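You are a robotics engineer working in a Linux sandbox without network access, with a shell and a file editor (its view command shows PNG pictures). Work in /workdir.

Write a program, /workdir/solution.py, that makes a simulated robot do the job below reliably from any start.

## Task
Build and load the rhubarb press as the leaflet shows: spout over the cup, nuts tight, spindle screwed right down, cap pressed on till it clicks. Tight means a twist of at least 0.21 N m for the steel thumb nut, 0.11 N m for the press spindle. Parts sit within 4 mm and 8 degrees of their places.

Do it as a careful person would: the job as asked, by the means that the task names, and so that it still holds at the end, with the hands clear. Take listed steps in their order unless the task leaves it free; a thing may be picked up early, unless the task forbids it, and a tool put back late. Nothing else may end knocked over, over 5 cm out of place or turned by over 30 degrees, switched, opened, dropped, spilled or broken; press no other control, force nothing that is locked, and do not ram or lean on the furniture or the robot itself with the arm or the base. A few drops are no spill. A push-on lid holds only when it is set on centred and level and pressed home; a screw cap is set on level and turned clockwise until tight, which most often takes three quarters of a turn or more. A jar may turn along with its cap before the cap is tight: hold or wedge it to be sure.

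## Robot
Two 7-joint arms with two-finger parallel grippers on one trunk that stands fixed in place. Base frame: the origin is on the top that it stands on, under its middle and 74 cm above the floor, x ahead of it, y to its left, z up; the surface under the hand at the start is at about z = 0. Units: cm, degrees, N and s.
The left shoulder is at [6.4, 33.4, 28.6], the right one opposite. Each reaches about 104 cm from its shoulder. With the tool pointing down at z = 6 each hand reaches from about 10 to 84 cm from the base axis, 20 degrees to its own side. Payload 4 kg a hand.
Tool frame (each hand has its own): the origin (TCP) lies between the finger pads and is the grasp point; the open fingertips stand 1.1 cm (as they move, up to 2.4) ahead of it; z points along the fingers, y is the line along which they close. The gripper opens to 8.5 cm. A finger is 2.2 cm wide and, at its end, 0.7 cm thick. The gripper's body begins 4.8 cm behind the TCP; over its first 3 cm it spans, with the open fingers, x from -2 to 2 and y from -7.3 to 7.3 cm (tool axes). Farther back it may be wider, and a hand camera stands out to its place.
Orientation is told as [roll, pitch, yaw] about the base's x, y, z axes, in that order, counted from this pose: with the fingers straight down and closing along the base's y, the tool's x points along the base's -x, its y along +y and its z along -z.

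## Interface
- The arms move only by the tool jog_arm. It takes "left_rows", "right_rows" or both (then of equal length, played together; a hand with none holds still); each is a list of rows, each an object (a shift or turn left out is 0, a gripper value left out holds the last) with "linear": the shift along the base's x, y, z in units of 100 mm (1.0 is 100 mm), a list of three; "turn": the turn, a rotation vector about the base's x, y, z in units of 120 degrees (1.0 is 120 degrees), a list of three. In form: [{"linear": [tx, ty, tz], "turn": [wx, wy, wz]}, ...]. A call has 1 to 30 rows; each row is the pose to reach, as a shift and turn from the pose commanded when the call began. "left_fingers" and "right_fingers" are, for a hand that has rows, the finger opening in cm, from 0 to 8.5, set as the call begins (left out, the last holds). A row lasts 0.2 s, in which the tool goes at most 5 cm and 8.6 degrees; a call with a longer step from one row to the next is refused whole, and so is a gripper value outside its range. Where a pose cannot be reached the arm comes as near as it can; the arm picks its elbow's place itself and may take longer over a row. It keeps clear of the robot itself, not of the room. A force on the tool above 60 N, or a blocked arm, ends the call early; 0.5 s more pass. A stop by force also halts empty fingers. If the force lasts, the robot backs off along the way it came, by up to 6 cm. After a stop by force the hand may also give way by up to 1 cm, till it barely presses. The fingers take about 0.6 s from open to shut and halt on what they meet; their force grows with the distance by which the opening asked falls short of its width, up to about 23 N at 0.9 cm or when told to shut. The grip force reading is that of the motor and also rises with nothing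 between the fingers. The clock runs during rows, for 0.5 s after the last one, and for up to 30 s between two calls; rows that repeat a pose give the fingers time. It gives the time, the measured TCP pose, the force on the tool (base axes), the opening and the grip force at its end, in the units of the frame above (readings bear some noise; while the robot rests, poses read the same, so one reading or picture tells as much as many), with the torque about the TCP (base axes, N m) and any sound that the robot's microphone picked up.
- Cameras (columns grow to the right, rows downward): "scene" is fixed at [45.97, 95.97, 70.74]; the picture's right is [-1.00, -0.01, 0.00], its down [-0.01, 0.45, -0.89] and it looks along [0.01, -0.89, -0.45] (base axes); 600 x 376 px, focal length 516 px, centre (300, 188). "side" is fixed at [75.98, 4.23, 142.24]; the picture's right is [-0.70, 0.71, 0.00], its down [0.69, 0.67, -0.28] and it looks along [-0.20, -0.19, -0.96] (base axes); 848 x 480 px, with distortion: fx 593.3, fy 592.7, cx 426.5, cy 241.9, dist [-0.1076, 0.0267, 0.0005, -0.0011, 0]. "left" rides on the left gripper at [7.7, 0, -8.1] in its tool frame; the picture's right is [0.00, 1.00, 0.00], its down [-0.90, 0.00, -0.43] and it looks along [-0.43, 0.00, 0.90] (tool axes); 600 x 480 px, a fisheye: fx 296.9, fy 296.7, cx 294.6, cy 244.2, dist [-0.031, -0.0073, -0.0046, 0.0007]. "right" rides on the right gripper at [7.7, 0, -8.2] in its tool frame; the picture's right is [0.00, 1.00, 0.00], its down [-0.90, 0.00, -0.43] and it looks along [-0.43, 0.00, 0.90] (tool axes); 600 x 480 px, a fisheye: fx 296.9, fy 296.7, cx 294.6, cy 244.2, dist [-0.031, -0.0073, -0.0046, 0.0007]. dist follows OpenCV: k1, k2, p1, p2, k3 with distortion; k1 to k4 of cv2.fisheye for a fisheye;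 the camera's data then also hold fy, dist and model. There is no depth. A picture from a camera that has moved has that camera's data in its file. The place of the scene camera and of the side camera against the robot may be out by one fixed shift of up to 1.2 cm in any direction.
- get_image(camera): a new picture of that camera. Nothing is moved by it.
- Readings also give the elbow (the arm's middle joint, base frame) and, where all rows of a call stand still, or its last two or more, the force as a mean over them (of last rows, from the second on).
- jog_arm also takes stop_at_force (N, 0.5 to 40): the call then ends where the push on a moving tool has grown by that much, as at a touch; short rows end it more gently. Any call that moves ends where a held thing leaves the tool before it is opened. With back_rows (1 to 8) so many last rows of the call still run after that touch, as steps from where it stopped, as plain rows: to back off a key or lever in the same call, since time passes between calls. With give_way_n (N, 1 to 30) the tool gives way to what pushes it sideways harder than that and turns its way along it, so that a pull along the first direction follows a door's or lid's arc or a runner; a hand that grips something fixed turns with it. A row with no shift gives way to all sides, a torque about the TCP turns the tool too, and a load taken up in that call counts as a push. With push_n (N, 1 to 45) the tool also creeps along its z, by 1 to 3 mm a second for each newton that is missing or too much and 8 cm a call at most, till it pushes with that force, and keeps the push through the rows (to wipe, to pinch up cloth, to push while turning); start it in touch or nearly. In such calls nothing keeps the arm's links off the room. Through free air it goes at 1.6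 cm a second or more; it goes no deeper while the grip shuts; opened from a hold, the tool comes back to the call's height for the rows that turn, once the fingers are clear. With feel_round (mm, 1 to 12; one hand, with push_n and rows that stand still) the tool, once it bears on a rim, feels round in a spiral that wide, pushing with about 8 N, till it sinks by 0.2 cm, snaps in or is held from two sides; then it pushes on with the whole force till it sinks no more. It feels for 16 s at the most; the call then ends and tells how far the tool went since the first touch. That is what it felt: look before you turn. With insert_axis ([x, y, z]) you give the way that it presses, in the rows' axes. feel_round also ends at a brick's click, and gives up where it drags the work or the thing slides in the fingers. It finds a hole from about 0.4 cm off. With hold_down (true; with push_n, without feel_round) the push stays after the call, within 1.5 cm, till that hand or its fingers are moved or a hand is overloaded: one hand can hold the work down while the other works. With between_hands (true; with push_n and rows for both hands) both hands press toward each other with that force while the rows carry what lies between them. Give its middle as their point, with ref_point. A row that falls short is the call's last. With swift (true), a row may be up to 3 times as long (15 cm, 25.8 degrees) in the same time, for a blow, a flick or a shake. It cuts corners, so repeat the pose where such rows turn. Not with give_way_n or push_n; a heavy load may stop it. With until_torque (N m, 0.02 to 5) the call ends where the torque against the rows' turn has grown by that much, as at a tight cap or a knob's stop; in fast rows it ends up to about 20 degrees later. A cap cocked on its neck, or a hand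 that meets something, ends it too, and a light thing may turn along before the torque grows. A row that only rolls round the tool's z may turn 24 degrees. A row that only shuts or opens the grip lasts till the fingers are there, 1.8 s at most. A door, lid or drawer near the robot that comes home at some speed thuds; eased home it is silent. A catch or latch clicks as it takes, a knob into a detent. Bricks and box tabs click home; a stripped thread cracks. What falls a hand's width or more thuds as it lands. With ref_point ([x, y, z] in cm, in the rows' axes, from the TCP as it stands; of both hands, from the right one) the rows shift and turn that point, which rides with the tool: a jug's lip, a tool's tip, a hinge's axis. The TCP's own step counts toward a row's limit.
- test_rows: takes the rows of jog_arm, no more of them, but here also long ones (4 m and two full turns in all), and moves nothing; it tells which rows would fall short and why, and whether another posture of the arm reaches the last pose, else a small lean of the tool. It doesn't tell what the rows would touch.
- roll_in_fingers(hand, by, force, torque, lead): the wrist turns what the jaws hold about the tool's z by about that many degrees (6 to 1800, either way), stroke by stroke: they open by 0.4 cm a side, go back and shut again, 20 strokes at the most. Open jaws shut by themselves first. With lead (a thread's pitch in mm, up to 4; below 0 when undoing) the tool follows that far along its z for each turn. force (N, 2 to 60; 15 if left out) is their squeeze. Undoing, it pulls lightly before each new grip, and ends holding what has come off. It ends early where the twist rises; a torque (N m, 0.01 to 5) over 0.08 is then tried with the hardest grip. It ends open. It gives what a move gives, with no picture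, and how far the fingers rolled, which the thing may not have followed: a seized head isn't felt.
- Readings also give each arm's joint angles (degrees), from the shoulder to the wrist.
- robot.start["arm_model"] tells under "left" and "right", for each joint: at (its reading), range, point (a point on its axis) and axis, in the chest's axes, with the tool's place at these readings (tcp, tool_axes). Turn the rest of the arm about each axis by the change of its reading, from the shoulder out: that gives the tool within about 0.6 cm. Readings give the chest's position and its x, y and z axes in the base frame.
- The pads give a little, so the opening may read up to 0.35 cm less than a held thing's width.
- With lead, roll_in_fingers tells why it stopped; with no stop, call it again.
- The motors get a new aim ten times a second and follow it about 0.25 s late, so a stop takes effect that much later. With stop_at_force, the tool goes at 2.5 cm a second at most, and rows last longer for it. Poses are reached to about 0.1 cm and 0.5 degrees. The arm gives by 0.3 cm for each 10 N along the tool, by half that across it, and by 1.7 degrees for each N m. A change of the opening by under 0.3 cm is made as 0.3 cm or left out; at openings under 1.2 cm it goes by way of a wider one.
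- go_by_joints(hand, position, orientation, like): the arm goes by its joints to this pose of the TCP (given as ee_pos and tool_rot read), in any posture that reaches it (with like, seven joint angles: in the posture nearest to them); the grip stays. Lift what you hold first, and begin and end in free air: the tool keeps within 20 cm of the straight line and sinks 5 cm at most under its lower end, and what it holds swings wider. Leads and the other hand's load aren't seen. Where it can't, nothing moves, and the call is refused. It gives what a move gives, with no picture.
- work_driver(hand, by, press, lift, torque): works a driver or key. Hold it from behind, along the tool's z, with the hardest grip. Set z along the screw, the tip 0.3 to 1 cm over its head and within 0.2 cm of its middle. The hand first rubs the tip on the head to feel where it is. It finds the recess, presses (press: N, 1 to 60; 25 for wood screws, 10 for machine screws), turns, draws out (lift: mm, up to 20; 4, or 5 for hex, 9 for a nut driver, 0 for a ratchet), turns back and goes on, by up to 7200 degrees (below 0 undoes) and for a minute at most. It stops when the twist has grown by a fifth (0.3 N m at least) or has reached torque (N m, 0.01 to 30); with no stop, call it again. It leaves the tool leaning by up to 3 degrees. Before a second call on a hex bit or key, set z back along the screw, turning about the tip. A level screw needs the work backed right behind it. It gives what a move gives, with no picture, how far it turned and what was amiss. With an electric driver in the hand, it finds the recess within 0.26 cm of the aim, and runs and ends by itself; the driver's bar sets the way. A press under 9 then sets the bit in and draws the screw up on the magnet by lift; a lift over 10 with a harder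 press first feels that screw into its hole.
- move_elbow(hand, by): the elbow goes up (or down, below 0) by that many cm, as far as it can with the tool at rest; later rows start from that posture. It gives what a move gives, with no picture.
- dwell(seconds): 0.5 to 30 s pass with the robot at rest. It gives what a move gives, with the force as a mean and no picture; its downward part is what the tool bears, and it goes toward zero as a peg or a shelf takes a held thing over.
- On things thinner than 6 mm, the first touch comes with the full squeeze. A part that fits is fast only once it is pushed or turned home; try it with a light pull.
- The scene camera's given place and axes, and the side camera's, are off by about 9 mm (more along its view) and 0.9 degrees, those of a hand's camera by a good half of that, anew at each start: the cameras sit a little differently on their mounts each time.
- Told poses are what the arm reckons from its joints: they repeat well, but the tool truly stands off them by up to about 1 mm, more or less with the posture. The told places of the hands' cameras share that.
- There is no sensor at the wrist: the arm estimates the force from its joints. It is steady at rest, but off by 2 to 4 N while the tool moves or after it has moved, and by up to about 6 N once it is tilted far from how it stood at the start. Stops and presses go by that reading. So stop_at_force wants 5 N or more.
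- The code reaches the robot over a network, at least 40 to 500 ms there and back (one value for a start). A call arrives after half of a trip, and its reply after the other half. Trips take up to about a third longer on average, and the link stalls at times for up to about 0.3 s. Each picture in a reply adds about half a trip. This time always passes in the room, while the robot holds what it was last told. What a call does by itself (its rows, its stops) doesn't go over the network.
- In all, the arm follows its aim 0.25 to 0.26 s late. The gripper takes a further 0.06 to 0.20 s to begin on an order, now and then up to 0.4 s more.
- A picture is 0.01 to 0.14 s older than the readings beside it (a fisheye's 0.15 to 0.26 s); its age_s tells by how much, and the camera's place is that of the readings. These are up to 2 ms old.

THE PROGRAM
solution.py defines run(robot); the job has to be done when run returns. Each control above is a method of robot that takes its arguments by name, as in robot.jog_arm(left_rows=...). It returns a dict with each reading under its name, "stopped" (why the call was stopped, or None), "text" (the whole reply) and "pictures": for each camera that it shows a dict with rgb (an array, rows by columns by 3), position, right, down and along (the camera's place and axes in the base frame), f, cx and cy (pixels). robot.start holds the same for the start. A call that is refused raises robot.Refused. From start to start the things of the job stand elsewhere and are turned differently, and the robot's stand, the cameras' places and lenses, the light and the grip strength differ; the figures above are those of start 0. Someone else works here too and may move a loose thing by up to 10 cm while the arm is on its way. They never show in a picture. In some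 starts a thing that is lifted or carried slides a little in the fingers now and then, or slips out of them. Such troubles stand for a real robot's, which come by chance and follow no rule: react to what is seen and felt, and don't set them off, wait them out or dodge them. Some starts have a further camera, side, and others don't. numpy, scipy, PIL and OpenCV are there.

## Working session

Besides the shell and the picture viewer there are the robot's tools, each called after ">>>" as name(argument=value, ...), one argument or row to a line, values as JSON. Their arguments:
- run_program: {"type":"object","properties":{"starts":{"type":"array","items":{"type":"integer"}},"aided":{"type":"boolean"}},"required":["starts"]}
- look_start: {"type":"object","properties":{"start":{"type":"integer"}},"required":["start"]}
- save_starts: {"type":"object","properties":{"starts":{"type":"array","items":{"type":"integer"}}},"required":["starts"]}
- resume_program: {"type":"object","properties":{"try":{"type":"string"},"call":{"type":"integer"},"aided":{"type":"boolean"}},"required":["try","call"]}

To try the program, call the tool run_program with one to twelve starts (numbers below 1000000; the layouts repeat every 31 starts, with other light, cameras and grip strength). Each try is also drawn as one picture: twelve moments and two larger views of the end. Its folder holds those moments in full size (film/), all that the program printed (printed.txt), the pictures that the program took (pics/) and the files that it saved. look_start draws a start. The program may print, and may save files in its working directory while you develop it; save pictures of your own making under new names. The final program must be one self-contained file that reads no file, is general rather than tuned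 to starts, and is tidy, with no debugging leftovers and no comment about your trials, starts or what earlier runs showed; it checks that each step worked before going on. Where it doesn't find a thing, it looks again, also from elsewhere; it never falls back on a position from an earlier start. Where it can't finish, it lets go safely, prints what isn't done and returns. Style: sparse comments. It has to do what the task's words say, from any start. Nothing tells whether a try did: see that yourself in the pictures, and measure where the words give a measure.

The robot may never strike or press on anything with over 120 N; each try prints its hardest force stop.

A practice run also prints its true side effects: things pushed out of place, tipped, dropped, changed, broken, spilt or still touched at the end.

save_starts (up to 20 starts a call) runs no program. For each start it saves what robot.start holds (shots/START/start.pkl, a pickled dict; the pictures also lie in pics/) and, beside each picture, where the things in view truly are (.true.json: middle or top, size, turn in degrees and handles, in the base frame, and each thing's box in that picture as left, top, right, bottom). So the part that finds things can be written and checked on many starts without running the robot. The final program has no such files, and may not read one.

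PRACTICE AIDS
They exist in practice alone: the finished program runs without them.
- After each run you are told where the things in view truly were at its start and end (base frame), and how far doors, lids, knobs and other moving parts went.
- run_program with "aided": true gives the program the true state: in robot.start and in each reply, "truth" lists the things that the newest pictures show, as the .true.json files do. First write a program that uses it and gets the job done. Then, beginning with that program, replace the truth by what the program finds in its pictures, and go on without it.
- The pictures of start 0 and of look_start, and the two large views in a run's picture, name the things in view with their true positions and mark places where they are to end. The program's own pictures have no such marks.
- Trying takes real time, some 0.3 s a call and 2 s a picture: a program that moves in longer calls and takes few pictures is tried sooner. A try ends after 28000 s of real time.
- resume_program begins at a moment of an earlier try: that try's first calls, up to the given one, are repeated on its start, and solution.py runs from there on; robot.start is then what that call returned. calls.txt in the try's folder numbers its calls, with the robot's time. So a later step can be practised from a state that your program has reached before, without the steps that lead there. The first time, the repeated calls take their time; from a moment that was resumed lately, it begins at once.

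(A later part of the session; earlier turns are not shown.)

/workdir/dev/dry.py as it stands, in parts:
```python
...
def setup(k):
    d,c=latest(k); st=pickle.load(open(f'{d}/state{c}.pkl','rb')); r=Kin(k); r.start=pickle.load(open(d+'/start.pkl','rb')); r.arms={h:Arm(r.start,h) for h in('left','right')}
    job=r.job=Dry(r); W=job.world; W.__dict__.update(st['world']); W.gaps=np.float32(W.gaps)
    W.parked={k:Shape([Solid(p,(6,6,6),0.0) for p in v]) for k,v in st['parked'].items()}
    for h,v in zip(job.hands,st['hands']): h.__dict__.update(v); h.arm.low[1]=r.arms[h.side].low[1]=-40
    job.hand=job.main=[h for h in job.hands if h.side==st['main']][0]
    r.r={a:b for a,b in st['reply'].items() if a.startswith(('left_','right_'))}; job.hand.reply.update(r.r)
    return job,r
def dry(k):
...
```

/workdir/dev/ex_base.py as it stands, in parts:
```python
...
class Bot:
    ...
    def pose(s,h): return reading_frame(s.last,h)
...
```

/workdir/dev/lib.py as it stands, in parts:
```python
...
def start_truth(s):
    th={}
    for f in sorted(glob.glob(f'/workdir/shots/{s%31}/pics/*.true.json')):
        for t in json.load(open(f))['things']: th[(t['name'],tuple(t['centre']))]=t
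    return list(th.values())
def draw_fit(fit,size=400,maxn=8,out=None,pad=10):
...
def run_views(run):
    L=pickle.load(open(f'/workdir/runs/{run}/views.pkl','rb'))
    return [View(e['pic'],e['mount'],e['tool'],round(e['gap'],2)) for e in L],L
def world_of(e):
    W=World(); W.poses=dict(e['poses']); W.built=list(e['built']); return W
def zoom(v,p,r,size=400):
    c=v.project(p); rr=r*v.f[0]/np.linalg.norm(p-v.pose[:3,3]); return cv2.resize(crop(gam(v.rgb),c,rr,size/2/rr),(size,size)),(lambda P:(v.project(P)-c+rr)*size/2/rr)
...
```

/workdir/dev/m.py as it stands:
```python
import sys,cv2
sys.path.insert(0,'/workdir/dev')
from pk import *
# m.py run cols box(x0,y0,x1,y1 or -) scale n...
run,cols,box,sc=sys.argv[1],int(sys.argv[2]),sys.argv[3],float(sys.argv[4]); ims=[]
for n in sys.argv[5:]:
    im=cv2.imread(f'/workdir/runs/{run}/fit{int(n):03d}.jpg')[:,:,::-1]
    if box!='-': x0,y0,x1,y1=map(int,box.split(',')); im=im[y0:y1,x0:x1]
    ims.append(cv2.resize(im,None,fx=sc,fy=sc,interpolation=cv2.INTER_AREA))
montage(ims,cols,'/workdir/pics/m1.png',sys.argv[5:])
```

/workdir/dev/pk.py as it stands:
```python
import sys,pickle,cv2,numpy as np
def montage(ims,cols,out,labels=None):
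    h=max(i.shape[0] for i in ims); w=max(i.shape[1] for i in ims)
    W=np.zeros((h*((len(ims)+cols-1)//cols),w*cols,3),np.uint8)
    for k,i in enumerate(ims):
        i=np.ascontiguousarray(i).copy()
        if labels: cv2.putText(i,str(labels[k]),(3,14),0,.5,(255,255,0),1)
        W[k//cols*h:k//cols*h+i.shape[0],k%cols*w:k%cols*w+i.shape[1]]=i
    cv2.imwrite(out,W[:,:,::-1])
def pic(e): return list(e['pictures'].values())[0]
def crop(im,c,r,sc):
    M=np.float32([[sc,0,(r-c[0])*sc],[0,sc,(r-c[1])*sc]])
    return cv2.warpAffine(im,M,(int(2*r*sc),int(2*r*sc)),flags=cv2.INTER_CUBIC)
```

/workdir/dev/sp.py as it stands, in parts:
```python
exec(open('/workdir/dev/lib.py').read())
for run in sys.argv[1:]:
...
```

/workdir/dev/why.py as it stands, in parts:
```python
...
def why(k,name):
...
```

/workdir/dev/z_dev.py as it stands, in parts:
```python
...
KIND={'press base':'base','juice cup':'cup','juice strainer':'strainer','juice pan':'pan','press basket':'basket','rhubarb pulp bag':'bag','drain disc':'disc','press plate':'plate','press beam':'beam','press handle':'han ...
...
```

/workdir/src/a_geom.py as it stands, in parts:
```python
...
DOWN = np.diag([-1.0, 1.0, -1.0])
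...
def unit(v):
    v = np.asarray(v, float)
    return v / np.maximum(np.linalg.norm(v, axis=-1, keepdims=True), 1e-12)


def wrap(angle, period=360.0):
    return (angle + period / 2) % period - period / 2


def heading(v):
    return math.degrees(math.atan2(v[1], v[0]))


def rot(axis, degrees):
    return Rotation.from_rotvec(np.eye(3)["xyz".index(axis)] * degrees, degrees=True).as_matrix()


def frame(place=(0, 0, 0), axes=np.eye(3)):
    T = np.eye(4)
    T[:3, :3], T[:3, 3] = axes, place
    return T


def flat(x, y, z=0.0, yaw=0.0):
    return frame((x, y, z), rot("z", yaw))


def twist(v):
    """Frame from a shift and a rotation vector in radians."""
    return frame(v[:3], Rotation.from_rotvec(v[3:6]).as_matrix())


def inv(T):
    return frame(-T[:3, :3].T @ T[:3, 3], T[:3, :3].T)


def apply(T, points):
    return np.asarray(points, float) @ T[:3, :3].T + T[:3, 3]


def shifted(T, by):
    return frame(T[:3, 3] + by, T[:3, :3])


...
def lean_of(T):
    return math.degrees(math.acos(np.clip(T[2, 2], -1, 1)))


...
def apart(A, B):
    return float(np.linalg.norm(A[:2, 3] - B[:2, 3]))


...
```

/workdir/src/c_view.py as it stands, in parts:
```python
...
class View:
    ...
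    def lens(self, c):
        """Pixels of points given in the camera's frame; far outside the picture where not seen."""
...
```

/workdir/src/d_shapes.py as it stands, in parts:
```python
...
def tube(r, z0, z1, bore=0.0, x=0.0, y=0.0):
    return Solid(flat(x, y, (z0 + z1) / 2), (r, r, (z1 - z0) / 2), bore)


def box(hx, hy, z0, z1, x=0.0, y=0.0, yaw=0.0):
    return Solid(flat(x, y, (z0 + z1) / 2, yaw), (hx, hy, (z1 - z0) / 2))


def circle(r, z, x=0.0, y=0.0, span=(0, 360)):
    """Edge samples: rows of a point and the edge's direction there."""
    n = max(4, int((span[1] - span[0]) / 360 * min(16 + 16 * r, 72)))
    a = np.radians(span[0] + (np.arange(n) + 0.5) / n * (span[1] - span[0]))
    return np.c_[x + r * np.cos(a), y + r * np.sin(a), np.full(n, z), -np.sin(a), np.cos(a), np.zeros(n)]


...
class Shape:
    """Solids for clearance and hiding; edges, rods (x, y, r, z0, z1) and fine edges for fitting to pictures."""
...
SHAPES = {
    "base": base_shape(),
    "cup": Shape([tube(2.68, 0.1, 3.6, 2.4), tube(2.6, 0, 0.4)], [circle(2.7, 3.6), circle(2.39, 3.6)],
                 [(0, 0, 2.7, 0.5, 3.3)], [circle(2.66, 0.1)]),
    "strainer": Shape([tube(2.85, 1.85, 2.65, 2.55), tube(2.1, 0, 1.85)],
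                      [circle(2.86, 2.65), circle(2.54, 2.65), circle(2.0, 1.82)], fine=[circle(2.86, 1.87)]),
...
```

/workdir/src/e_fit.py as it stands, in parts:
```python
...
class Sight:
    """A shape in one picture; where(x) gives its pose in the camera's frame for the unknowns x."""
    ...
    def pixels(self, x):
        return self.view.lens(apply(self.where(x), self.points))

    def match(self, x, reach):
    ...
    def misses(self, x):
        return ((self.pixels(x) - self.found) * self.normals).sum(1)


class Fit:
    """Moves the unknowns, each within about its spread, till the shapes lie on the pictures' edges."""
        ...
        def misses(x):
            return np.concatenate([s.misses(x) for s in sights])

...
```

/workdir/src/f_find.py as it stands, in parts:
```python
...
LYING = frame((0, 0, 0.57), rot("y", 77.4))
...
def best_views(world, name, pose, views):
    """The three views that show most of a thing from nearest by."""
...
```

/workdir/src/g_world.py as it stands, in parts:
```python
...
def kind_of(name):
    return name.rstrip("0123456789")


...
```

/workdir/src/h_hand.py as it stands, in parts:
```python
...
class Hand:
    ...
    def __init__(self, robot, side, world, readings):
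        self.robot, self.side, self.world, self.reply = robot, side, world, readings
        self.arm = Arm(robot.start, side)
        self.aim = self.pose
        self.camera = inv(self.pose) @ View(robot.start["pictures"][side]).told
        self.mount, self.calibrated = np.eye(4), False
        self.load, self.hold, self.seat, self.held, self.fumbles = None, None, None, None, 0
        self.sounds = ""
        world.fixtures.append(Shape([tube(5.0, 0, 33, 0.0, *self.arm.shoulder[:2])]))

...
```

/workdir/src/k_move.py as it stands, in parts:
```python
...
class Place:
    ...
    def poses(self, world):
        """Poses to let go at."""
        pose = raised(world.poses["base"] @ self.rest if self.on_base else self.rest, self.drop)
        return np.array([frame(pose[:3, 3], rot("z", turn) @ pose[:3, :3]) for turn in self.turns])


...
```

View /workdir/pics/m1.png

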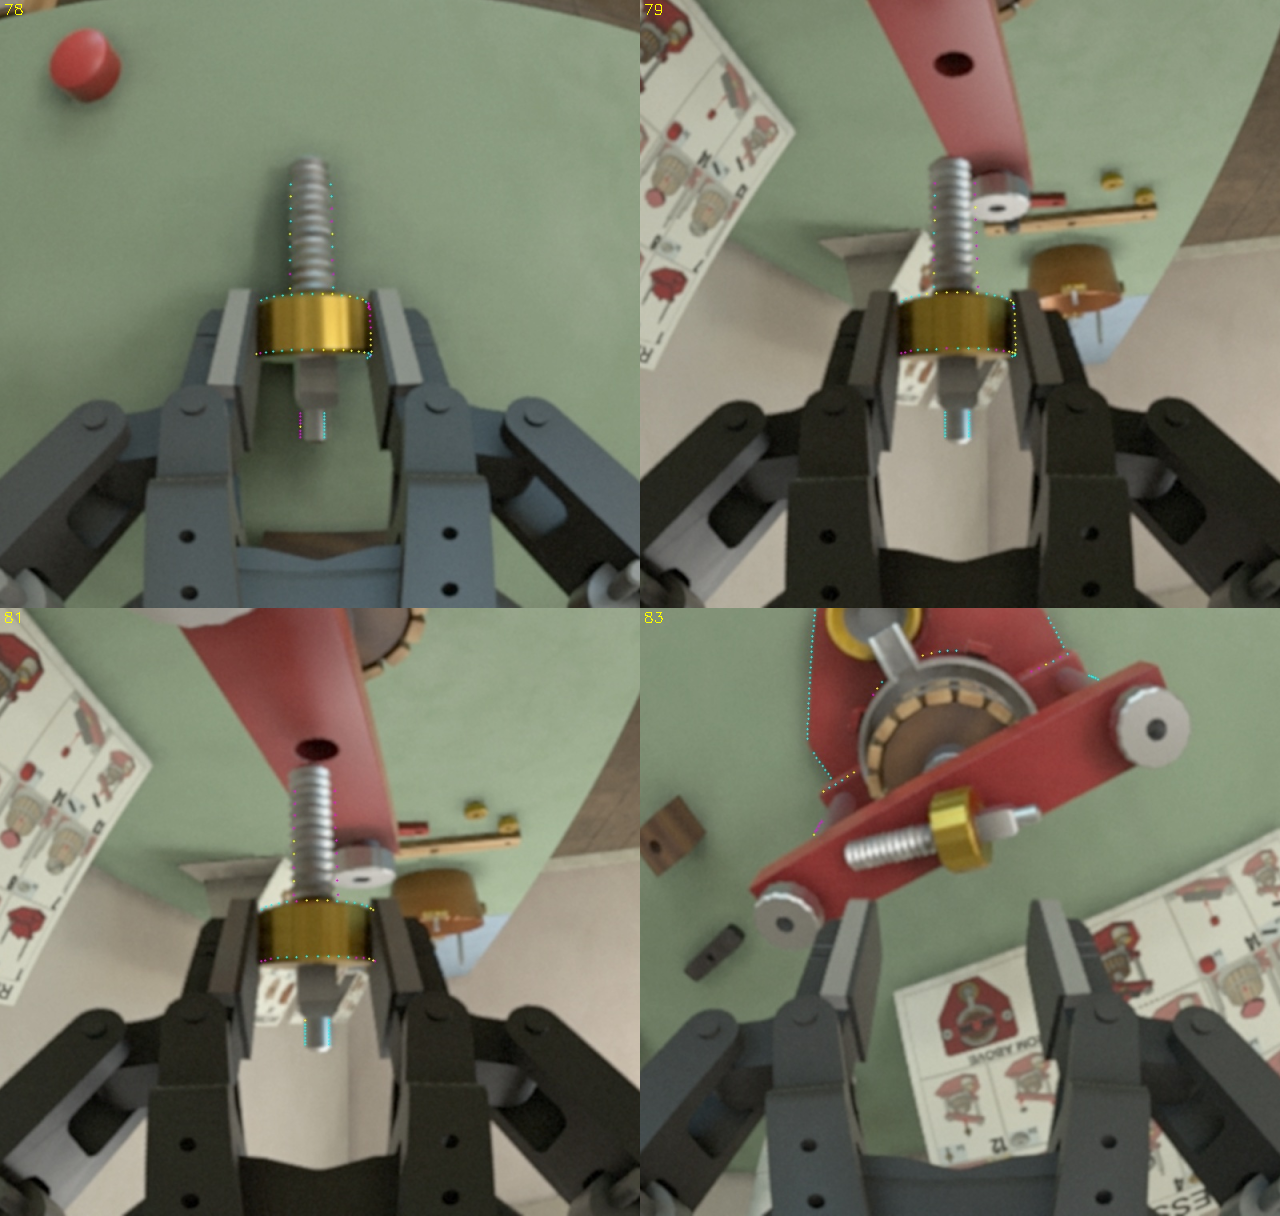

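```bash
cd /workdir && sed -n '/MARK cup/,/MARK strainer/p' runs/034_start54/log.txt | grep -v check | cut -c1-150; cat > /tmp/w.py <<'E'
exec(open('/workdir/dev/why.py').read())
print([ (k,t['tilt']) for k in range(31) for t in start_truth(k) if t['name']=='press spindle'])
V,L=run_views('034_start54')
for i in range(13,24):
    e=L[i]; B=e['poses']['base']; print(i+1,e['load'],round(lean_of(e['tool']@frame(axes=DOWN))),[ (KIND[t['name']],apply(inv(B),t['centre']),t['tilt']) for t in e['truth'] if t['name'] in('juice cup','juice strainer')], e['load'] and apply(inv(B)@e['tool']@L[i+1]['seat'],[0,0,1.33]))
V,L=run_views('034_start58'); e=L[-1]; W=world_of(e); pose=W.poses['spindle']; print(inv(pose)@W.poses['holder'],list(W.poses))
v=best_views(W,'spindle',pose,V[:9])[-1]; im,f=zoom(v,apply(pose,[0,0,4.8]),8,500); cv2.imwrite('/workdir/pics/m1.png',im[:,:,::-1])
E
python3 /tmp/w.py
```

```text
[45|p15] MARK cup 106 s
[45|p15] ways strainer [(45, 0), (45, 0), (45, 0)]
[51|p16] gripped strainer 5.67 [ 1.  -1.3  1.5]
[52|p17]#8 seat strainer 0.73 [ 0.01 -0.03 -0.03  0.03 -0.02  0.  ]
[55|p18]#9 load strainer 0.73 0.04 0.80 False
[55|p18]#10 anchor 0.77 0.63 [ 0.07 -0.02 -0.01  0.    0.   -0.19]
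[59|p19]#11 load strainer 0.72 -0.01 0.80 False
[59|p19]#12 anchor 0.61 0.31 [-0.03 -0.03 -0.    0.    0.   -0.89]
[62|p19] jog_arm -> stopped in row 4 (right hand): force
[62|p19] lowered 0.65 [-0.3 -0.7  1.1]
[62|p19] TROUBLE strainer the strainer stands 0.7 cm too high
[65|p20]#13 load strainer 0.74 -0.02 0.79 False
[65|p20]#14 anchor 0.75 0.64 [ 0.02  0.04 -0.01  0.    0.    0.93]
[69|p21]#15 load strainer 0.75 -0.03 0.80 False
[69|p21]#16 anchor 0.59 0.31 [-0.02 -0.01  0.   -0.    0.   -0.95]
[72|p21] jog_arm -> stopped in row 5 (right hand): force
[72|p21] lowered 0.63 [1.3 0.9 2.5]
[72|p21] TROUBLE strainer the strainer stands 0.6 cm too high
[75|p22]#17 load strainer 0.79 -0.02 0.81 False
[77|p22] jog_arm -> stopped in row 9 (right hand): force
[77|p22] lowered 0.07 [ 0.6 -1.5  1.9]
[79|p22] ways strainer [(42, 0), (43, 0), (44, 0)]
[85|p23] gripped strainer 5.67 [ 2.  -1.4  1. ]
[86|p24]#18 seat strainer 0.76 [ 0.04  0.01 -0.04 -0.05 -0.06  0.  ]
[89|p25]#19 load strainer 0.72 0.01 0.76 False
[89|p25]#20 anchor 0.74 0.66 [ 0.02 -0.02  0.01 -0.    0.    0.97]
[93|p26]#21 load strainer 0.74 -0.02 0.76 False
[93|p26]#22 anchor 0.59 0.26 [-0.03  0.06  0.01  0.   -0.    0.87]
[96|p26] jog_arm -> stopped in row 9 (right hand): force
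[96|p26] lowered 0.06 [1.9 0.2 2.5]
[100|p27]#23 anchor 0.82 0.79 [-0.    0.02  0.    0.01  0.   -0.81]
[100|p27]#24 inspect strainer 0.94 0.96 [ 0.12 -9.45] 0.00
[100|p27] MARK strainer 159 s
[(0, 77), (1, 77), (2, 77), (3, 0), (4, 94), (5, 77), (6, 77), (7, 78), (8, 77), (9, 77), (10, 77), (11, 77), (12, 77), (13, 0), (14, 0), (15, 77), (16, 77), (17, 0), (18, 77), (19, 77), (20, 77), (21, 77), (22, 77), (23, 77), (24, 0), (25, 0), (26, 77), (27, 77), (28, 77), (29, 77), (30, 77)]
14 cup 0 [('cup', array([-0.03, -9.41,  4.2 ]), 0), ('strainer', array([ -8.76, -19.84,   1.3 ]), 0)] [ 0.   -9.44  3.83]
15 None 15 [('cup', array([-0.04, -9.44,  2.8 ]), 0), ('strainer', array([ -8.95, -19.79,   1.3 ]), 0)] None
16 None 0 [('cup', array([ 0.06, -9.41,  2.8 ]), 0), ('strainer', array([ -8.85, -19.77,   1.3 ]), 0)] None
17 strainer 0 [('cup', array([ 0.06, -9.41,  2.8 ]), 0), ('strainer', array([ -8.75, -19.77,   1.4 ]), 1)] [ -8.81 -19.76   1.36]
18 strainer 0 [('cup', array([ 0.06, -9.41,  2.8 ]), 0), ('strainer', array([ 0.05, -9.51, 21.9 ]), 1)] [ 0.01 -9.46 21.84]
19 strainer 0 [('cup', array([ 0.02, -9.39,  2.8 ]), 0), ('strainer', array([ 0.01, -9.49,  7.2 ]), 1)] [-0.01 -9.51  7.14]
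20 strainer 0 [('cup', array([ 0.19, -9.36,  2.8 ]), 0), ('strainer', array([-0.02, -9.45, 21.9 ]), 1)] [-0.02 -9.45 21.88]
21 strainer 0 [('cup', array([ 0.01, -9.4 ,  2.8 ]), 0), ('strainer', array([ 0.01, -9.5 ,  7.1 ]), 1)] [ 0.02 -9.47  7.12]
22 strainer 0 [('cup', array([ 0.18, -9.39,  2.8 ]), 0), ('strainer', array([53.76, -6.  ,  8.3 ]), 1)] [53.83 -5.99  8.37]
23 None 0 [('cup', array([ 0.18, -9.39,  2.8 ]), 0), ('strainer', array([53.76, -6.  ,  1.3 ]), 0)] None
24 strainer 0 [('cup', array([ 0.18, -9.39,  2.8 ]), 0), ('strainer', array([53.77, -5.9 ,  1.3 ]), 1)] [53.8  -5.95  1.37]
[[-0.01 -0.25 -0.97  1.51]
 [ 1.   -0.02  0.   -4.51]
 [-0.02 -0.97  0.25  4.09]
 [ 0.    0.    0.    1.  ]] ['base', 'leaflet', 'holder', 'handle', 'spindle', 'cap', 'cup', 'strainer', 'pan', 'basket', 'bag1', 'disc', 'bag2', 'plate', 'beam', 'nut1', 'nut2']
```

View /workdir/pics/m1.png

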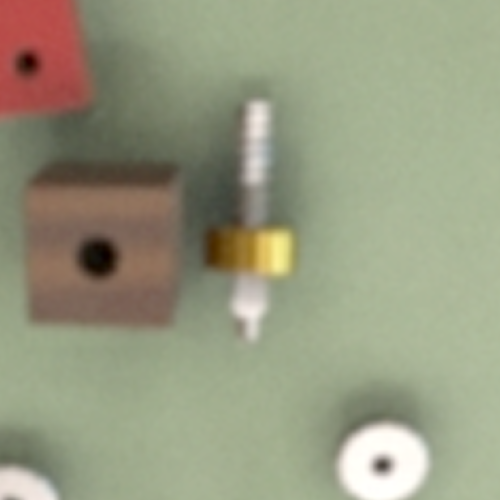

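```bash
cd /workdir && python3 dev/m.py 034_start54 2 - 0.62 10 12; grep -h anchor runs/034_*/log.txt | sed 's/[][]/ /g' | awk '{s=$5; y=$NF; if(y<0)y=-y; d=sqrt($6*$6+$7*$7); b=int(s*5); n[b]++; if(y>0.4) by[b]++; if(d>0.2) bd[b]++} END{for(b=0;b<5;b++) print b/5, n[b], by[b], bd[b]}'
```

```text
0 16 2 1
0.2 99 14 1
0.4 59 4 
0.6 57 10 
0.8 13 2 
```

View /workdir/pics/m1.png

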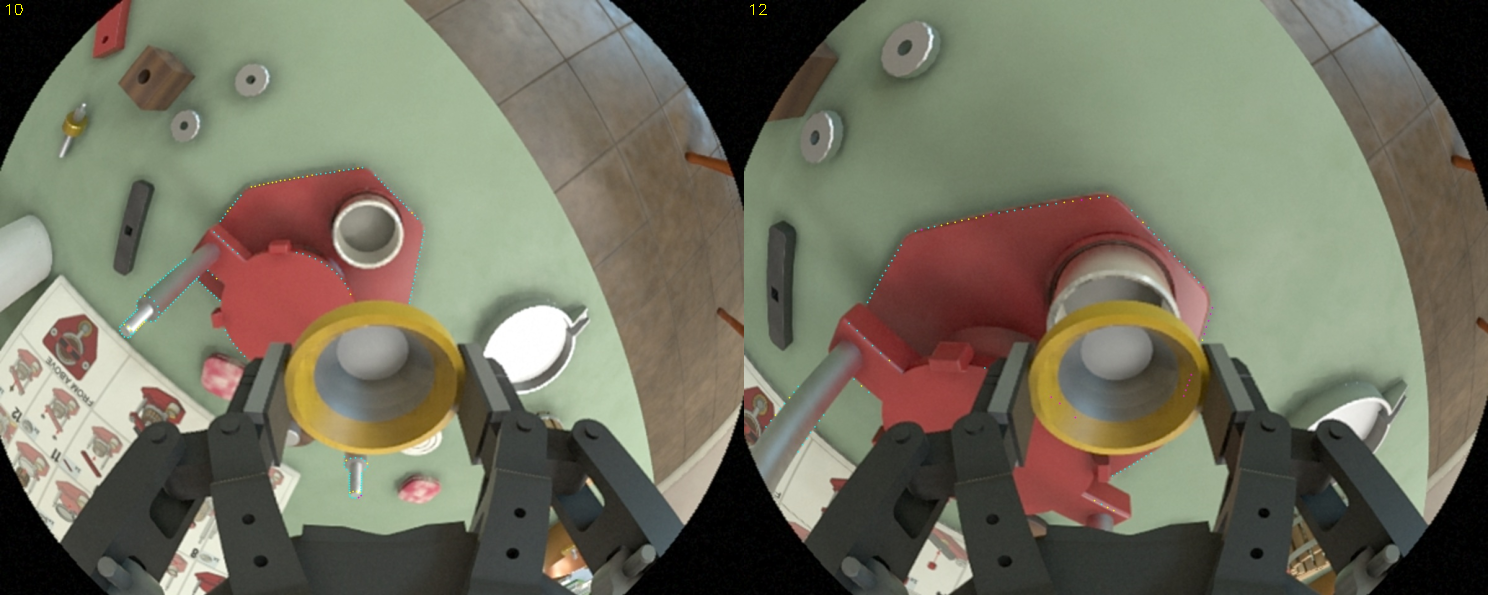

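```bash
cd /workdir && cat > /tmp/w.py <<'E'
exec(open('/workdir/dev/lib.py').read())
rows=[]
for run in ['034_start38','034_start53','034_start54','034_start56','034_start57','034_start58']:
    V,L=run_views(run)
    for v,e in zip(V,L):
        if 'base' not in e['poses'] or e['call']<25: continue
        W=world_of(e); pose=W.poses['base']
        if apart(pose,v.pose)>22: continue
        load=[] if e['load'] is None else [(SHAPES[kind_of(e['load'])],v.tool@e['seat'])]
        s=Sight(v,SHAPES['base'],lambda x:inv(v.pose)@pose@twist(x),functools.partial(W.hidden,skip=['base'],also=load))
        f=Fit([s],[.5,.5,.1,.002,.002,.05],(8,5,3,2,2))
        if s.share<.4 or f.support<.5: continue
        s.match(f.x,2.5); m=-s.misses(f.x); T=s.where(f.x); eye=inv(T)[:3,3]
        J=np.stack([((v.lens(apply(T,s.points+.01*d))-s.pixels(f.x))*s.normals).sum(1)/.01 for d in np.eye(3)],1)
        for p,mm,j,c in zip(s.points,m,J,s.contrast):
            if c>.03: rows.append([*p,mm,*j,*eye])
R=np.array(rows); np.save('/tmp/R.npy',R)
def rep(name,sel,out):
    r=R[sel]; out=np.array(out(r),float)*np.ones((len(r),1)); j=(r[:,4:7]*out).sum(1); d=r[:,3]/j; face=((r[:,7:10]-r[:,:3])*out).sum(1)>0; g=np.abs(j)>3
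    print(name,*[f'{"facing" if k else "away"} n{(g&(face==k)).sum()} {np.percentile(d[g&(face==k)],[25,50,75])}' for k in (False,True) if (g&(face==k)).sum()>5])
x,y,z=R[:,:3].T; low=np.abs(z-.9)<.01; S=lambda r:np.sign(r[:,:1])
rep('front',low&(y<-12.94),lambda r:[0,-1,0]); rep('back',low&(y>5.9),lambda r:[0,1,0]); rep('side',low&(np.abs(x)>9.95),lambda r:S(r)*[1,0,0])
for a,b in((-7,-4.6),(-10,-7),(-12.9,-10)): rep(f'slant{a}',low&(y>a)&(y<b),lambda r:S(r)*[.8,0,0]+[0,-.6,0])
rep('bed',(np.abs(z-5.6)<.01)&(np.abs(y)>2),lambda r:unit(r[:,:3]*[1,1,0])); rep('arm',(np.abs(z-5.6)<.01)&(np.abs(y)<2),lambda r:np.sign(r[:,1:2])*[0,1,0])
rad=lambda r:unit(r[:,:3]*[1,1,0]-S(r)*[8.3,0,0])
rep('post',(z>8)&(z<15.6),rad); rep('shoulder',np.abs(z-15.85)<.01,rad); rep('stud',(z>16)&(z<18.35),rad); rep('studtop',z>18.39,rad)
E
python3 /tmp/w.py
```

```text
front away n604 [-0.04  0.    0.03] facing n135 [0.04 0.06 0.09]
back away n2043 [-0.01  0.01  0.03] facing n100 [-0.07 -0.01  0.02]
side away n2593 [0.   0.02 0.03] facing n154 [-0.04  0.01  0.03]
slant-7 away n1556 [-0.01  0.    0.01] facing n112 [-0.06 -0.02  0.01]
slant-10 away n2370 [-0.01  0.    0.01] facing n160 [-0.05 -0.01  0.01]
slant-12.9 away n1993 [-0.02 -0.01  0.01] facing n144 [-0.01  0.01  0.03]
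bed away n543 [-0.02  0.    0.02] facing n577 [-0.04  0.    0.04]
arm away n1470 [-0.08 -0.03  0.  ] facing n764 [-0.06 -0.01  0.04]
post away n2863 [-0.02 -0.01 -0.  ] facing n3493 [-0.02 -0.01 -0.  ]
shoulder away n944 [-0.02 -0.01  0.01] facing n1121 [-0.02 -0.    0.01]
stud away n1157 [-0.02  0.    0.02] facing n1372 [-0.02  0.    0.02]
studtop away n1012 [-0.09 -0.05 -0.01] facing n880 [-0.11 -0.01  0.04]
```

```bash
cd /workdir && cat > dev/near.py <<'E'
exec(open('/workdir/dev/lib.py').read())
import collections
def true_base(L):
    "base pose from the parts that sit on it at the end"
    T={}
    for e in L:
        for t in e['truth'] or (): T.setdefault(t['name'],[]).append(t)
    nuts=[t['centre'][:2] for t in T['steel thumb nut'] if abs(t['centre'][2]-18.4)<.06]; nuts=np.array(nuts); far=np.linalg.norm(nuts-nuts[0],axis=1)>5
    a,b=nuts[~far].mean(0),nuts[far].mean(0); y=heading(a-b); y0=T['press base'][-1]['yaw']; y=y0+wrap(y-y0,180)
    c=np.array(T['press base'][-1]['centre'][:2])+(rot('z',y)@[0,3.5,0])[:2]
    return flat(*((a+b+c)/3),0,y)
res=collections.defaultdict(list)
for run in sys.argv[1:]:
    V,L=run_views(run); TB=true_base(L)
    for i in range(1,len(L)-1):
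        e,p=L[i],L[i-1]
        if e['load'] and p['load']==e['load'] and apart(e['tool'],p['tool'])<.6 and p['tool'][2,3]-e['tool'][2,3]>1 and apart(e['tool'],TB)<12 and e['load']!='spindle':
            k=kind_of(e['load']); W=world_of(e); v=V[i]; pose=W.poses['base']
            tr=[t for t in e['truth'] if KIND.get(t['name'])==k]
            if not tr: continue
            mid=np.array([0,-1.35 if k=='pan' else 0,SHAPES[k].middle[2]]); est=apply(v.tool@e['seat'],mid); tr=min((np.array(t['centre']) for t in tr),key=lambda c:np.linalg.norm(c-est))
            true=apply(inv(TB),tr)[:2]; res['high'].append(np.linalg.norm(apply(inv(pose),est)[:2]-true))
            for tag,sp in dict(now=[.5,.5,.03,.0005,.0005,.05],noyaw=[.5,.5,.03,.0005,.0005,0],noyawz=[.5,.5,.3,0,0,0],z=[.5,.5,.3,0,0,.05],fix=[.5,.5,0,0,0,0]).items():
                s=Sight(v,SHAPES['base'],lambda x:inv(v.pose)@pose@twist(x),functools.partial(W.hidden,skip=['base'],also=[(SHAPES[k],v.tool@e['seat'])]))
                f=Fit([s],sp,(8,5,3,2,1.5)); B=pose@twist(f.x) if f.support>.55 and s.share>.15 else pose
                res[tag].append(np.linalg.norm(apply(inv(B),est)[:2]-true))
for k,v in res.items(): print(k,len(v),np.sqrt(np.mean(np.square(v))).round(3),np.percentile(v,[50,90,100]))
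E
python3 dev/near.py 034_start38 034_start53 034_start54 034_start56 034_start57 034_start58
```

```text
high 76 0.099 [0.09 0.14 0.22]
now 76 0.101 [0.08 0.16 0.23]
noyaw 76 0.095 [0.07 0.14 0.22]
noyawz 76 0.096 [0.08 0.14 0.22]
z 76 0.101 [0.08 0.15 0.24]
fix 76 0.096 [0.08 0.14 0.22]
```

```bash
cd /workdir && cat > /tmp/w.py <<'E'
exec(open('/workdir/dev/lib.py').read())
SHAPES['spindle']=Shape([tube(0.58, 0.15, 4.1), tube(0.47, 0, 0.15), tube(1.5, 4.1, 5.5), box(0.48, 0.48, 5.5, 6.8), tube(0.3, 6.8, 7.7)],
   [circle(1.49, 4.12), circle(1.49, 5.48)], [(0, 0, 0.57, 0.2, 4.0), (0, 0, 1.5, 4.1, 5.5), (0, 0, 0.3, 6.8, 7.6)], [circle(.48,0),circle(.48,0,span=(7,367)),circle(.3,7.68)])
ims=[]
for run in ['034_start57','034_start38','034_start54','034_start53','030_start0']:
    V,L=run_views(run)
    for i,(view,e) in enumerate(zip(V,L)):
        if e['load']=='spindle' and e['tool'][2,3]>15:
            t=[t for t in e['truth'] if t['name']=='press spindle'][0]; W=world_of(e); seat=e['seat']; eye=inv(view.pose)@view.tool
            C=seat@flat(0,0,4.8); P=frame(C[:3,3])
            fits=[]
            for piv in (0,-.07,.07,-.14,.14):
              for dx,dz in ((0,0),(.3,0),(-.3,0),(0,.3),(0,-.3)):
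                s=Sight(view,SHAPES['spindle'],lambda x:eye@P@twist(x)@inv(P)@seat,W.hidden)
                fits.append(Fit([s],[.3,.05,.3,.01,.1,.01],(4,3,2,1.5),[dx,0,dz,0,piv,0]))
            f=max(fits,key=lambda f:f.support); T=view.tool@P@twist(f.x)@inv(P)@seat
            sg=lambda T:np.degrees(T[:2,2]@unit(view.tool[:2,0]))
            print(run,i+1,round(f.support,2),'err',apply(T,[0,0,3.85])-t['centre'],'tilt',round(sg(T),1),round(lean_of(T),1),t['tilt'],'collar',(inv(view.tool)@T@flat(0,0,4.8))[:3,3], np.sort([round(sg(view.tool@P@twist(g.x)@inv(P)@seat),1) for g in fits if g.support>f.support-.03])[[0,-1]])
            ims+=draw_fit(f,400)
montage(ims[1::2][:4],4,'/workdir/pics/m1.png')
E
python3 /tmp/w.py
```

```text
034_start57 74 0.58 err [-0.04  0.08  0.14] tilt -2.6 2.8 3 collar [ 0.05 -0.09  1.58] [-2.7 -2.6]
034_start57 75 0.54 err [ 0.03 -0.09  0.1 ] tilt -1.8 1.9 3 collar [-0.11 -0.04  1.68] [-1.8  8. ]
034_start38 78 0.58 err [-0.1  -0.02 -0.46] tilt -6.3 6.3 6 collar [-0.23 -0.07  1.79] [-6.9 -3.4]
034_start38 79 0.62 err [-0.16 -0.05 -0.4 ] tilt -2.9 2.9 6 collar [-0.22 -0.08  1.71] [-2.9 -2.9]
034_start54 81 0.65 err [ 0.08  0.14 -0.47] tilt -6.1 6.2 8 collar [-0.42 -0.11  1.85] [-6.1 -5.7]
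034_start54 82 0.64 err [ 0.18  0.06 -0.24] tilt -4.9 4.9 7 collar [-0.18 -0.09  1.66] [-5.2 -4.9]
034_start53 75 0.68 err [-0.02 -0.01 -0.16] tilt 0.1 0.3 2 collar [-0.16  0.01  1.73] [0.1 0.1]
034_start53 76 0.71 err [ 0.05 -0.04 -0.29] tilt 0.2 0.5 2 collar [-0.21  0.    1.83] [0.2 0.5]
030_start0 77 0.62 err [-0.01 -0.14  0.04] tilt -0.0 0.0 1 collar [-0.06  0.03  1.7 ] [-0.1 -0. ]
030_start0 78 0.6 err [-0.04 -0.14  0.04] tilt -0.1 0.1 1 collar [-0.09  0.05  1.67] [-2.2  1.2]
```

View /workdir/pics/m1.png

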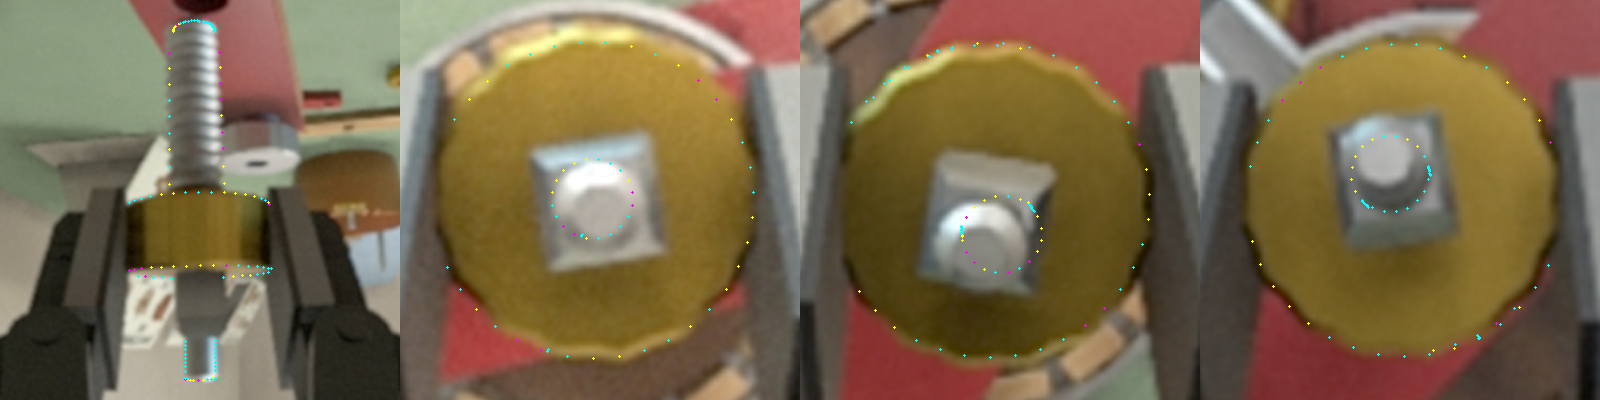

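```bash
cd /workdir && cat > /tmp/w2.py <<'E'
s=open('/tmp/w.py').read()
a=s.index("SHAPES['spindle']="); b=s.index('ims=[]')
s=s[:a]+'''SHAPES['spindle']=Shape([tube(0.58, 0.15, 4.1), tube(0.47, 0, 0.15), tube(1.46, 4.1, 5.5), box(0.48, 0.48, 5.5, 6.8), tube(0.3, 6.8, 7.55), tube(0.18, 7.55, 7.7)],
   [circle(1.47, 4.12), circle(1.47, 5.48)], [(0, 0, 0.57, 0.2, 4.0), (0, 0, 1.48, 4.1, 5.5), (0, 0, 0.3, 6.8, 7.55)], [circle(.48,0),circle(.3,7.55),circle(.185,7.7)])
'''+s[b:].replace("for dx,dz in ((0,0),(.3,0),(-.3,0),(0,.3),(0,-.3)):","for dx,dz,ro in itertools.product((0,.3,-.3),(0,),(0,.04,-.04)):").replace("[dx,0,dz,0,piv,0]","[dx,0,dz,ro,piv,0]").replace("[.3,.05,.3,.01,.1,.01]","[.3,.05,.3,.03,.1,.03]")
exec(s)
print('resting')
for run in ['034_start57','034_start38','034_start54','034_start53','030_start0','030_start4']:
    V,L=run_views(run)
    for i,(view,e) in enumerate(zip(V,L)):
        if 'spindle' in e['poses'] and e['load'] is None and 'spindle' not in e['built'] and np.linalg.norm(e['tool'][:3,3]-apply(e['poses']['spindle'],[0,0,4.8]))<9:
            W=world_of(e); p=W.poses['spindle']; t=[t for t in e['truth'] if t['name']=='press spindle'][0]
            p=flat(*apply(p,[0,0,4.8])[:2],0,heading(p[:3,2]))@LYING; o=[]
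            for tl in (0,.15):
                place=lambda x:shifted(frame(p[:3,3],rot('z',np.degrees(x[2]))@p[:3,:3]),[*x[:2],0])@flat(0,0,4.1)@twist([0,0,0,0,x[3],0])@flat(0,0,-4.1)
                f=Fit([Sight(view,SHAPES['spindle'],lambda x:inv(view.pose)@place(x),functools.partial(W.hidden,skip=['spindle']))],[1,1,.1,tl],(8,5,3,2,1.5))
                o+=[round(f.support,2),apply(place(f.x),[0,0,3.85])-t['centre'],round(lean_of(place(f.x)))]
            print(run,i+1,t['tilt'],*o)
E
python3 /tmp/w2.py
```

```text
034_start57 74 0.6 err [-0.07  0.11  0.15] tilt -2.3 2.8 3 collar [ 0.08 -0.1   1.54] [-2.3 -2.3]
034_start57 75 0.59 err [-0.1   0.07  0.12] tilt -2.4 2.8 3 collar [ 0.02 -0.06  1.53] [-2.4 -2.4]
034_start38 78 0.59 err [-0.13 -0.08 -0.26] tilt -4.8 4.9 6 collar [-0.11 -0.02  1.62] [-4.8 -4.8]
034_start38 79 0.58 err [ 0.    0.03 -0.24] tilt -6.2 6.3 6 collar [-0.02 -0.09  1.69] [-7.8 -6.2]
034_start54 81 0.61 err [ 0.05  0.06 -0.31] tilt -8.4 8.8 8 collar [-0.32 -0.08  1.73] [-8.4 -4.3]
034_start54 82 0.6 err [ 0.21  0.08 -0.07] tilt -4.8 4.9 7 collar [-0.08 -0.11  1.52] [-8.8 -4.8]
034_start53 75 0.65 err [-0.09 -0.03  0.01] tilt 2.6 2.7 2 collar [-0.07  0.01  1.59] [-1.6  2.6]
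034_start53 76 0.68 err [-0.02 -0.08 -0.12] tilt 2.9 2.9 2 collar [-0.12  0.02  1.68] [2.9 4.9]
030_start0 77 0.59 err [ 0.01 -0.06  0.04] tilt 0.4 0.4 1 collar [-0.02  0.04  1.62] [0.4 0.4]
030_start0 78 0.59 err [-0.02 -0.07  0.05] tilt 0.5 0.5 1 collar [-0.06  0.05  1.6 ] [0.5 4.7]
resting
034_start57 72 77 0.42 [-0.33  0.2   0.01] 77 0.43 [-0.32  0.2  -0.  ] 74
034_start38 76 77 0.42 [0.18 0.1  0.01] 77 0.51 [ 0.04 -0.1   0.03] 82
034_start54 79 77 0.52 [ 0.09 -0.04  0.01] 77 0.52 [ 0.03 -0.05  0.01] 78
034_start53 73 77 0.63 [-0.03 -0.1   0.01] 77 0.64 [-0.   -0.12  0.01] 78
030_start0 75 77 0.55 [-0.01  0.04  0.01] 77 0.55 [-0.    0.04  0.01] 77
```

View /workdir/pics/m1.png

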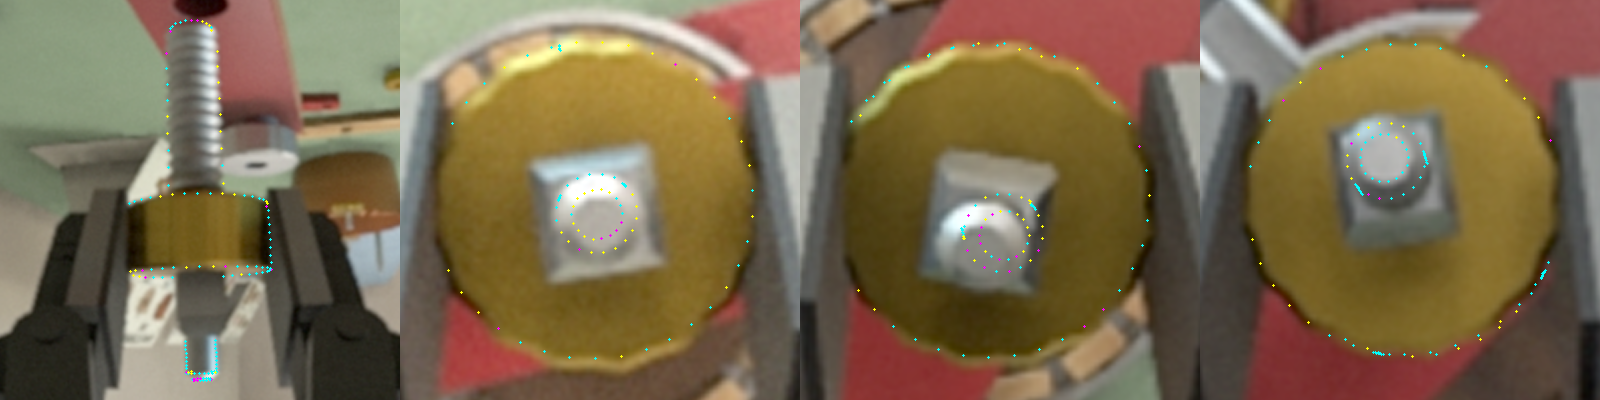

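```bash
cd /workdir && for s in 38 53 54 56; do sed -n '/MARK spindle/,$p' runs/034_start$s/log.txt | grep -E "lowered|heard|measure|first touch" | cut -c1-130| sed 's/  */ /g' | tr '\n' ';'; echo; done; grep -h -E "lowered" runs/034*/log.txt | awk '{print $3}' | sort -n | tr '\n' ' '; echo; grep -h rolled runs/034_start{38,53}/log.txt | grep -v roll_in | cut -c1-150; python3 - <<'E'
exec(open('/workdir/dev/dry.py').read())
job,r=setup(4); print(lean_of(job.world.poses['spindle']))
E
```

```text
[381|p86] lowered 0.01 [0.1 0.8 0.9];[400|p90] lowered 0.04 [0.3 0.7 0.8];[409|p93]#94 measure handle 0.74 [ 0.01 -0.04 19.05] 87.26;[426|p97] lowered 0.28 [0.6 1.4 1.3];[427|p97] jog_arm -> heard: snap;[436|p100]#100 measure cap 0.86 [-0.05 0.07 20.35] -0.00;
[389|p85] lowered 0.02 [0.1 0.5 2.2];[398|p88]#90 measure handle 0.62 [ 0.08 -0.05 19.04] -33.81;[416|p92] lowered 0.15 [1. 0.4 2.4];[417|p92] jog_arm -> heard: snap;[426|p95]#96 measure cap 0.83 [ 0.09 0.03 20.35] 150.00;
[405|p90] lowered -0.01 [-1.7 1. 1.1];[414|p93]#100 measure handle 0.64 [-0.01 -0. 19.04] -66.23;[432|p97] lowered 0.08 [ 2.6 -1.5 1.2];[433|p97] jog_arm -> heard: snap;[442|p100]#106 measure cap 0.79 [-0.09 -0.05 20.39] -150.00;
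[398|p92] lowered -0.01 [-1.4 -0.8 1.1];[407|p95]#93 measure handle 0.65 [-0. -0.01 19.11] 107.94;[424|p99] lowered 0.18 [-0.1 0.6 0. ];[425|p99] jog_arm -> heard: snap;[434|p102]#99 measure cap 0.81 [ 0.01 0.08 20.36] -45.00;
-0.59 -0.31 -0.30 -0.17 -0.14 -0.13 -0.07 -0.07 -0.07 -0.06 -0.06 -0.05 -0.04 -0.04 -0.04 -0.04 -0.04 -0.03 -0.03 -0.02 -0.01 -0.01 -0.01 -0.01 -0.01 -0.01 -0.00 -0.00 0.00 0.00 0.01 0.01 0.01 0.01 0.01 0.02 0.02 0.02 0.04 0.04 0.04 0.04 0.05 0.05 0.05 0.05 0.06 0.06 0.07 0.07 0.07 0.07 0.07 0.08 0.08 0.08 0.08 0.09 0.11 0.11 0.15 0.18 0.20 0.28 0.63 0.65 2.52 2.61 2.83 3.04 3.08 3.14 
[250|p61] rolled 720.00  0.45 0.02 -165.00
[252|p61] rolled 720.00  0.20 0.07 -165.20
[254|p61] rolled 676.00 the twist at the wrist rose to the torque asked for 0.00 0.09 -78.10
[256|p61] rolled 1.00 the twist at the wrist rose to the torque asked for 0.00 -0.04 -80.00
[294|p69] rolled 720.00  0.45 0.01 -35.60
[296|p69] rolled 720.00  0.20 -0.03 -35.60
[298|p69] rolled 646.00 the twist at the wrist rose to the torque asked for 0.00 -0.02 -111.10
[300|p69] rolled 1.00 the twist at the wrist rose to the torque asked for 0.00 -0.02 -112.30
[352|p80] rolled 720.00  0.65 0.02 -93.40
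[354|p80] rolled 720.00  0.30 0.12 -93.20
[356|p80] rolled 684.00 the twist at the wrist rose to the torque asked for 0.00 -0.03 -38.70
[358|p80] rolled 1.00 the twist at the wrist rose to the torque asked for 0.00 0.01 -45.20
[260|p61] rolled 720.00  0.44 0.11 -42.70
[262|p61] rolled 720.00  0.19 0.15 -47.60
[264|p61] rolled 686.00 the twist at the wrist rose to the torque asked for 0.00 0.08 -123.10
[266|p61] rolled 251.00 the twist at the wrist rose to the torque asked for 0.00 0.24 -27.20
[268|p61] rolled 1.00 the twist at the wrist rose to the torque asked for 0.00 0.03 -28.20
[308|p69] rolled 720.00  0.46 0.08 -54.40
[310|p69] rolled 720.00  0.21 0.13 -54.80
[312|p69] rolled 656.00 the twist at the wrist rose to the torque asked for 0.00 0.05 -111.80
[314|p69] rolled 1.00 the twist at the wrist rose to the torque asked for 0.00 0.04 -113.10
[350|p77] rolled 720.00  0.65 0.05 -41.80
[352|p77] rolled 720.00  0.30 0.15 -41.90
[354|p77] rolled 701.00 the twist at the wrist rose to the torque asked for 0.00 0.21 -36.00
[356|p77] rolled 2.00 the twist at the wrist rose to the torque asked for 0.00 0.04 -40.50
79.5823049161242
```

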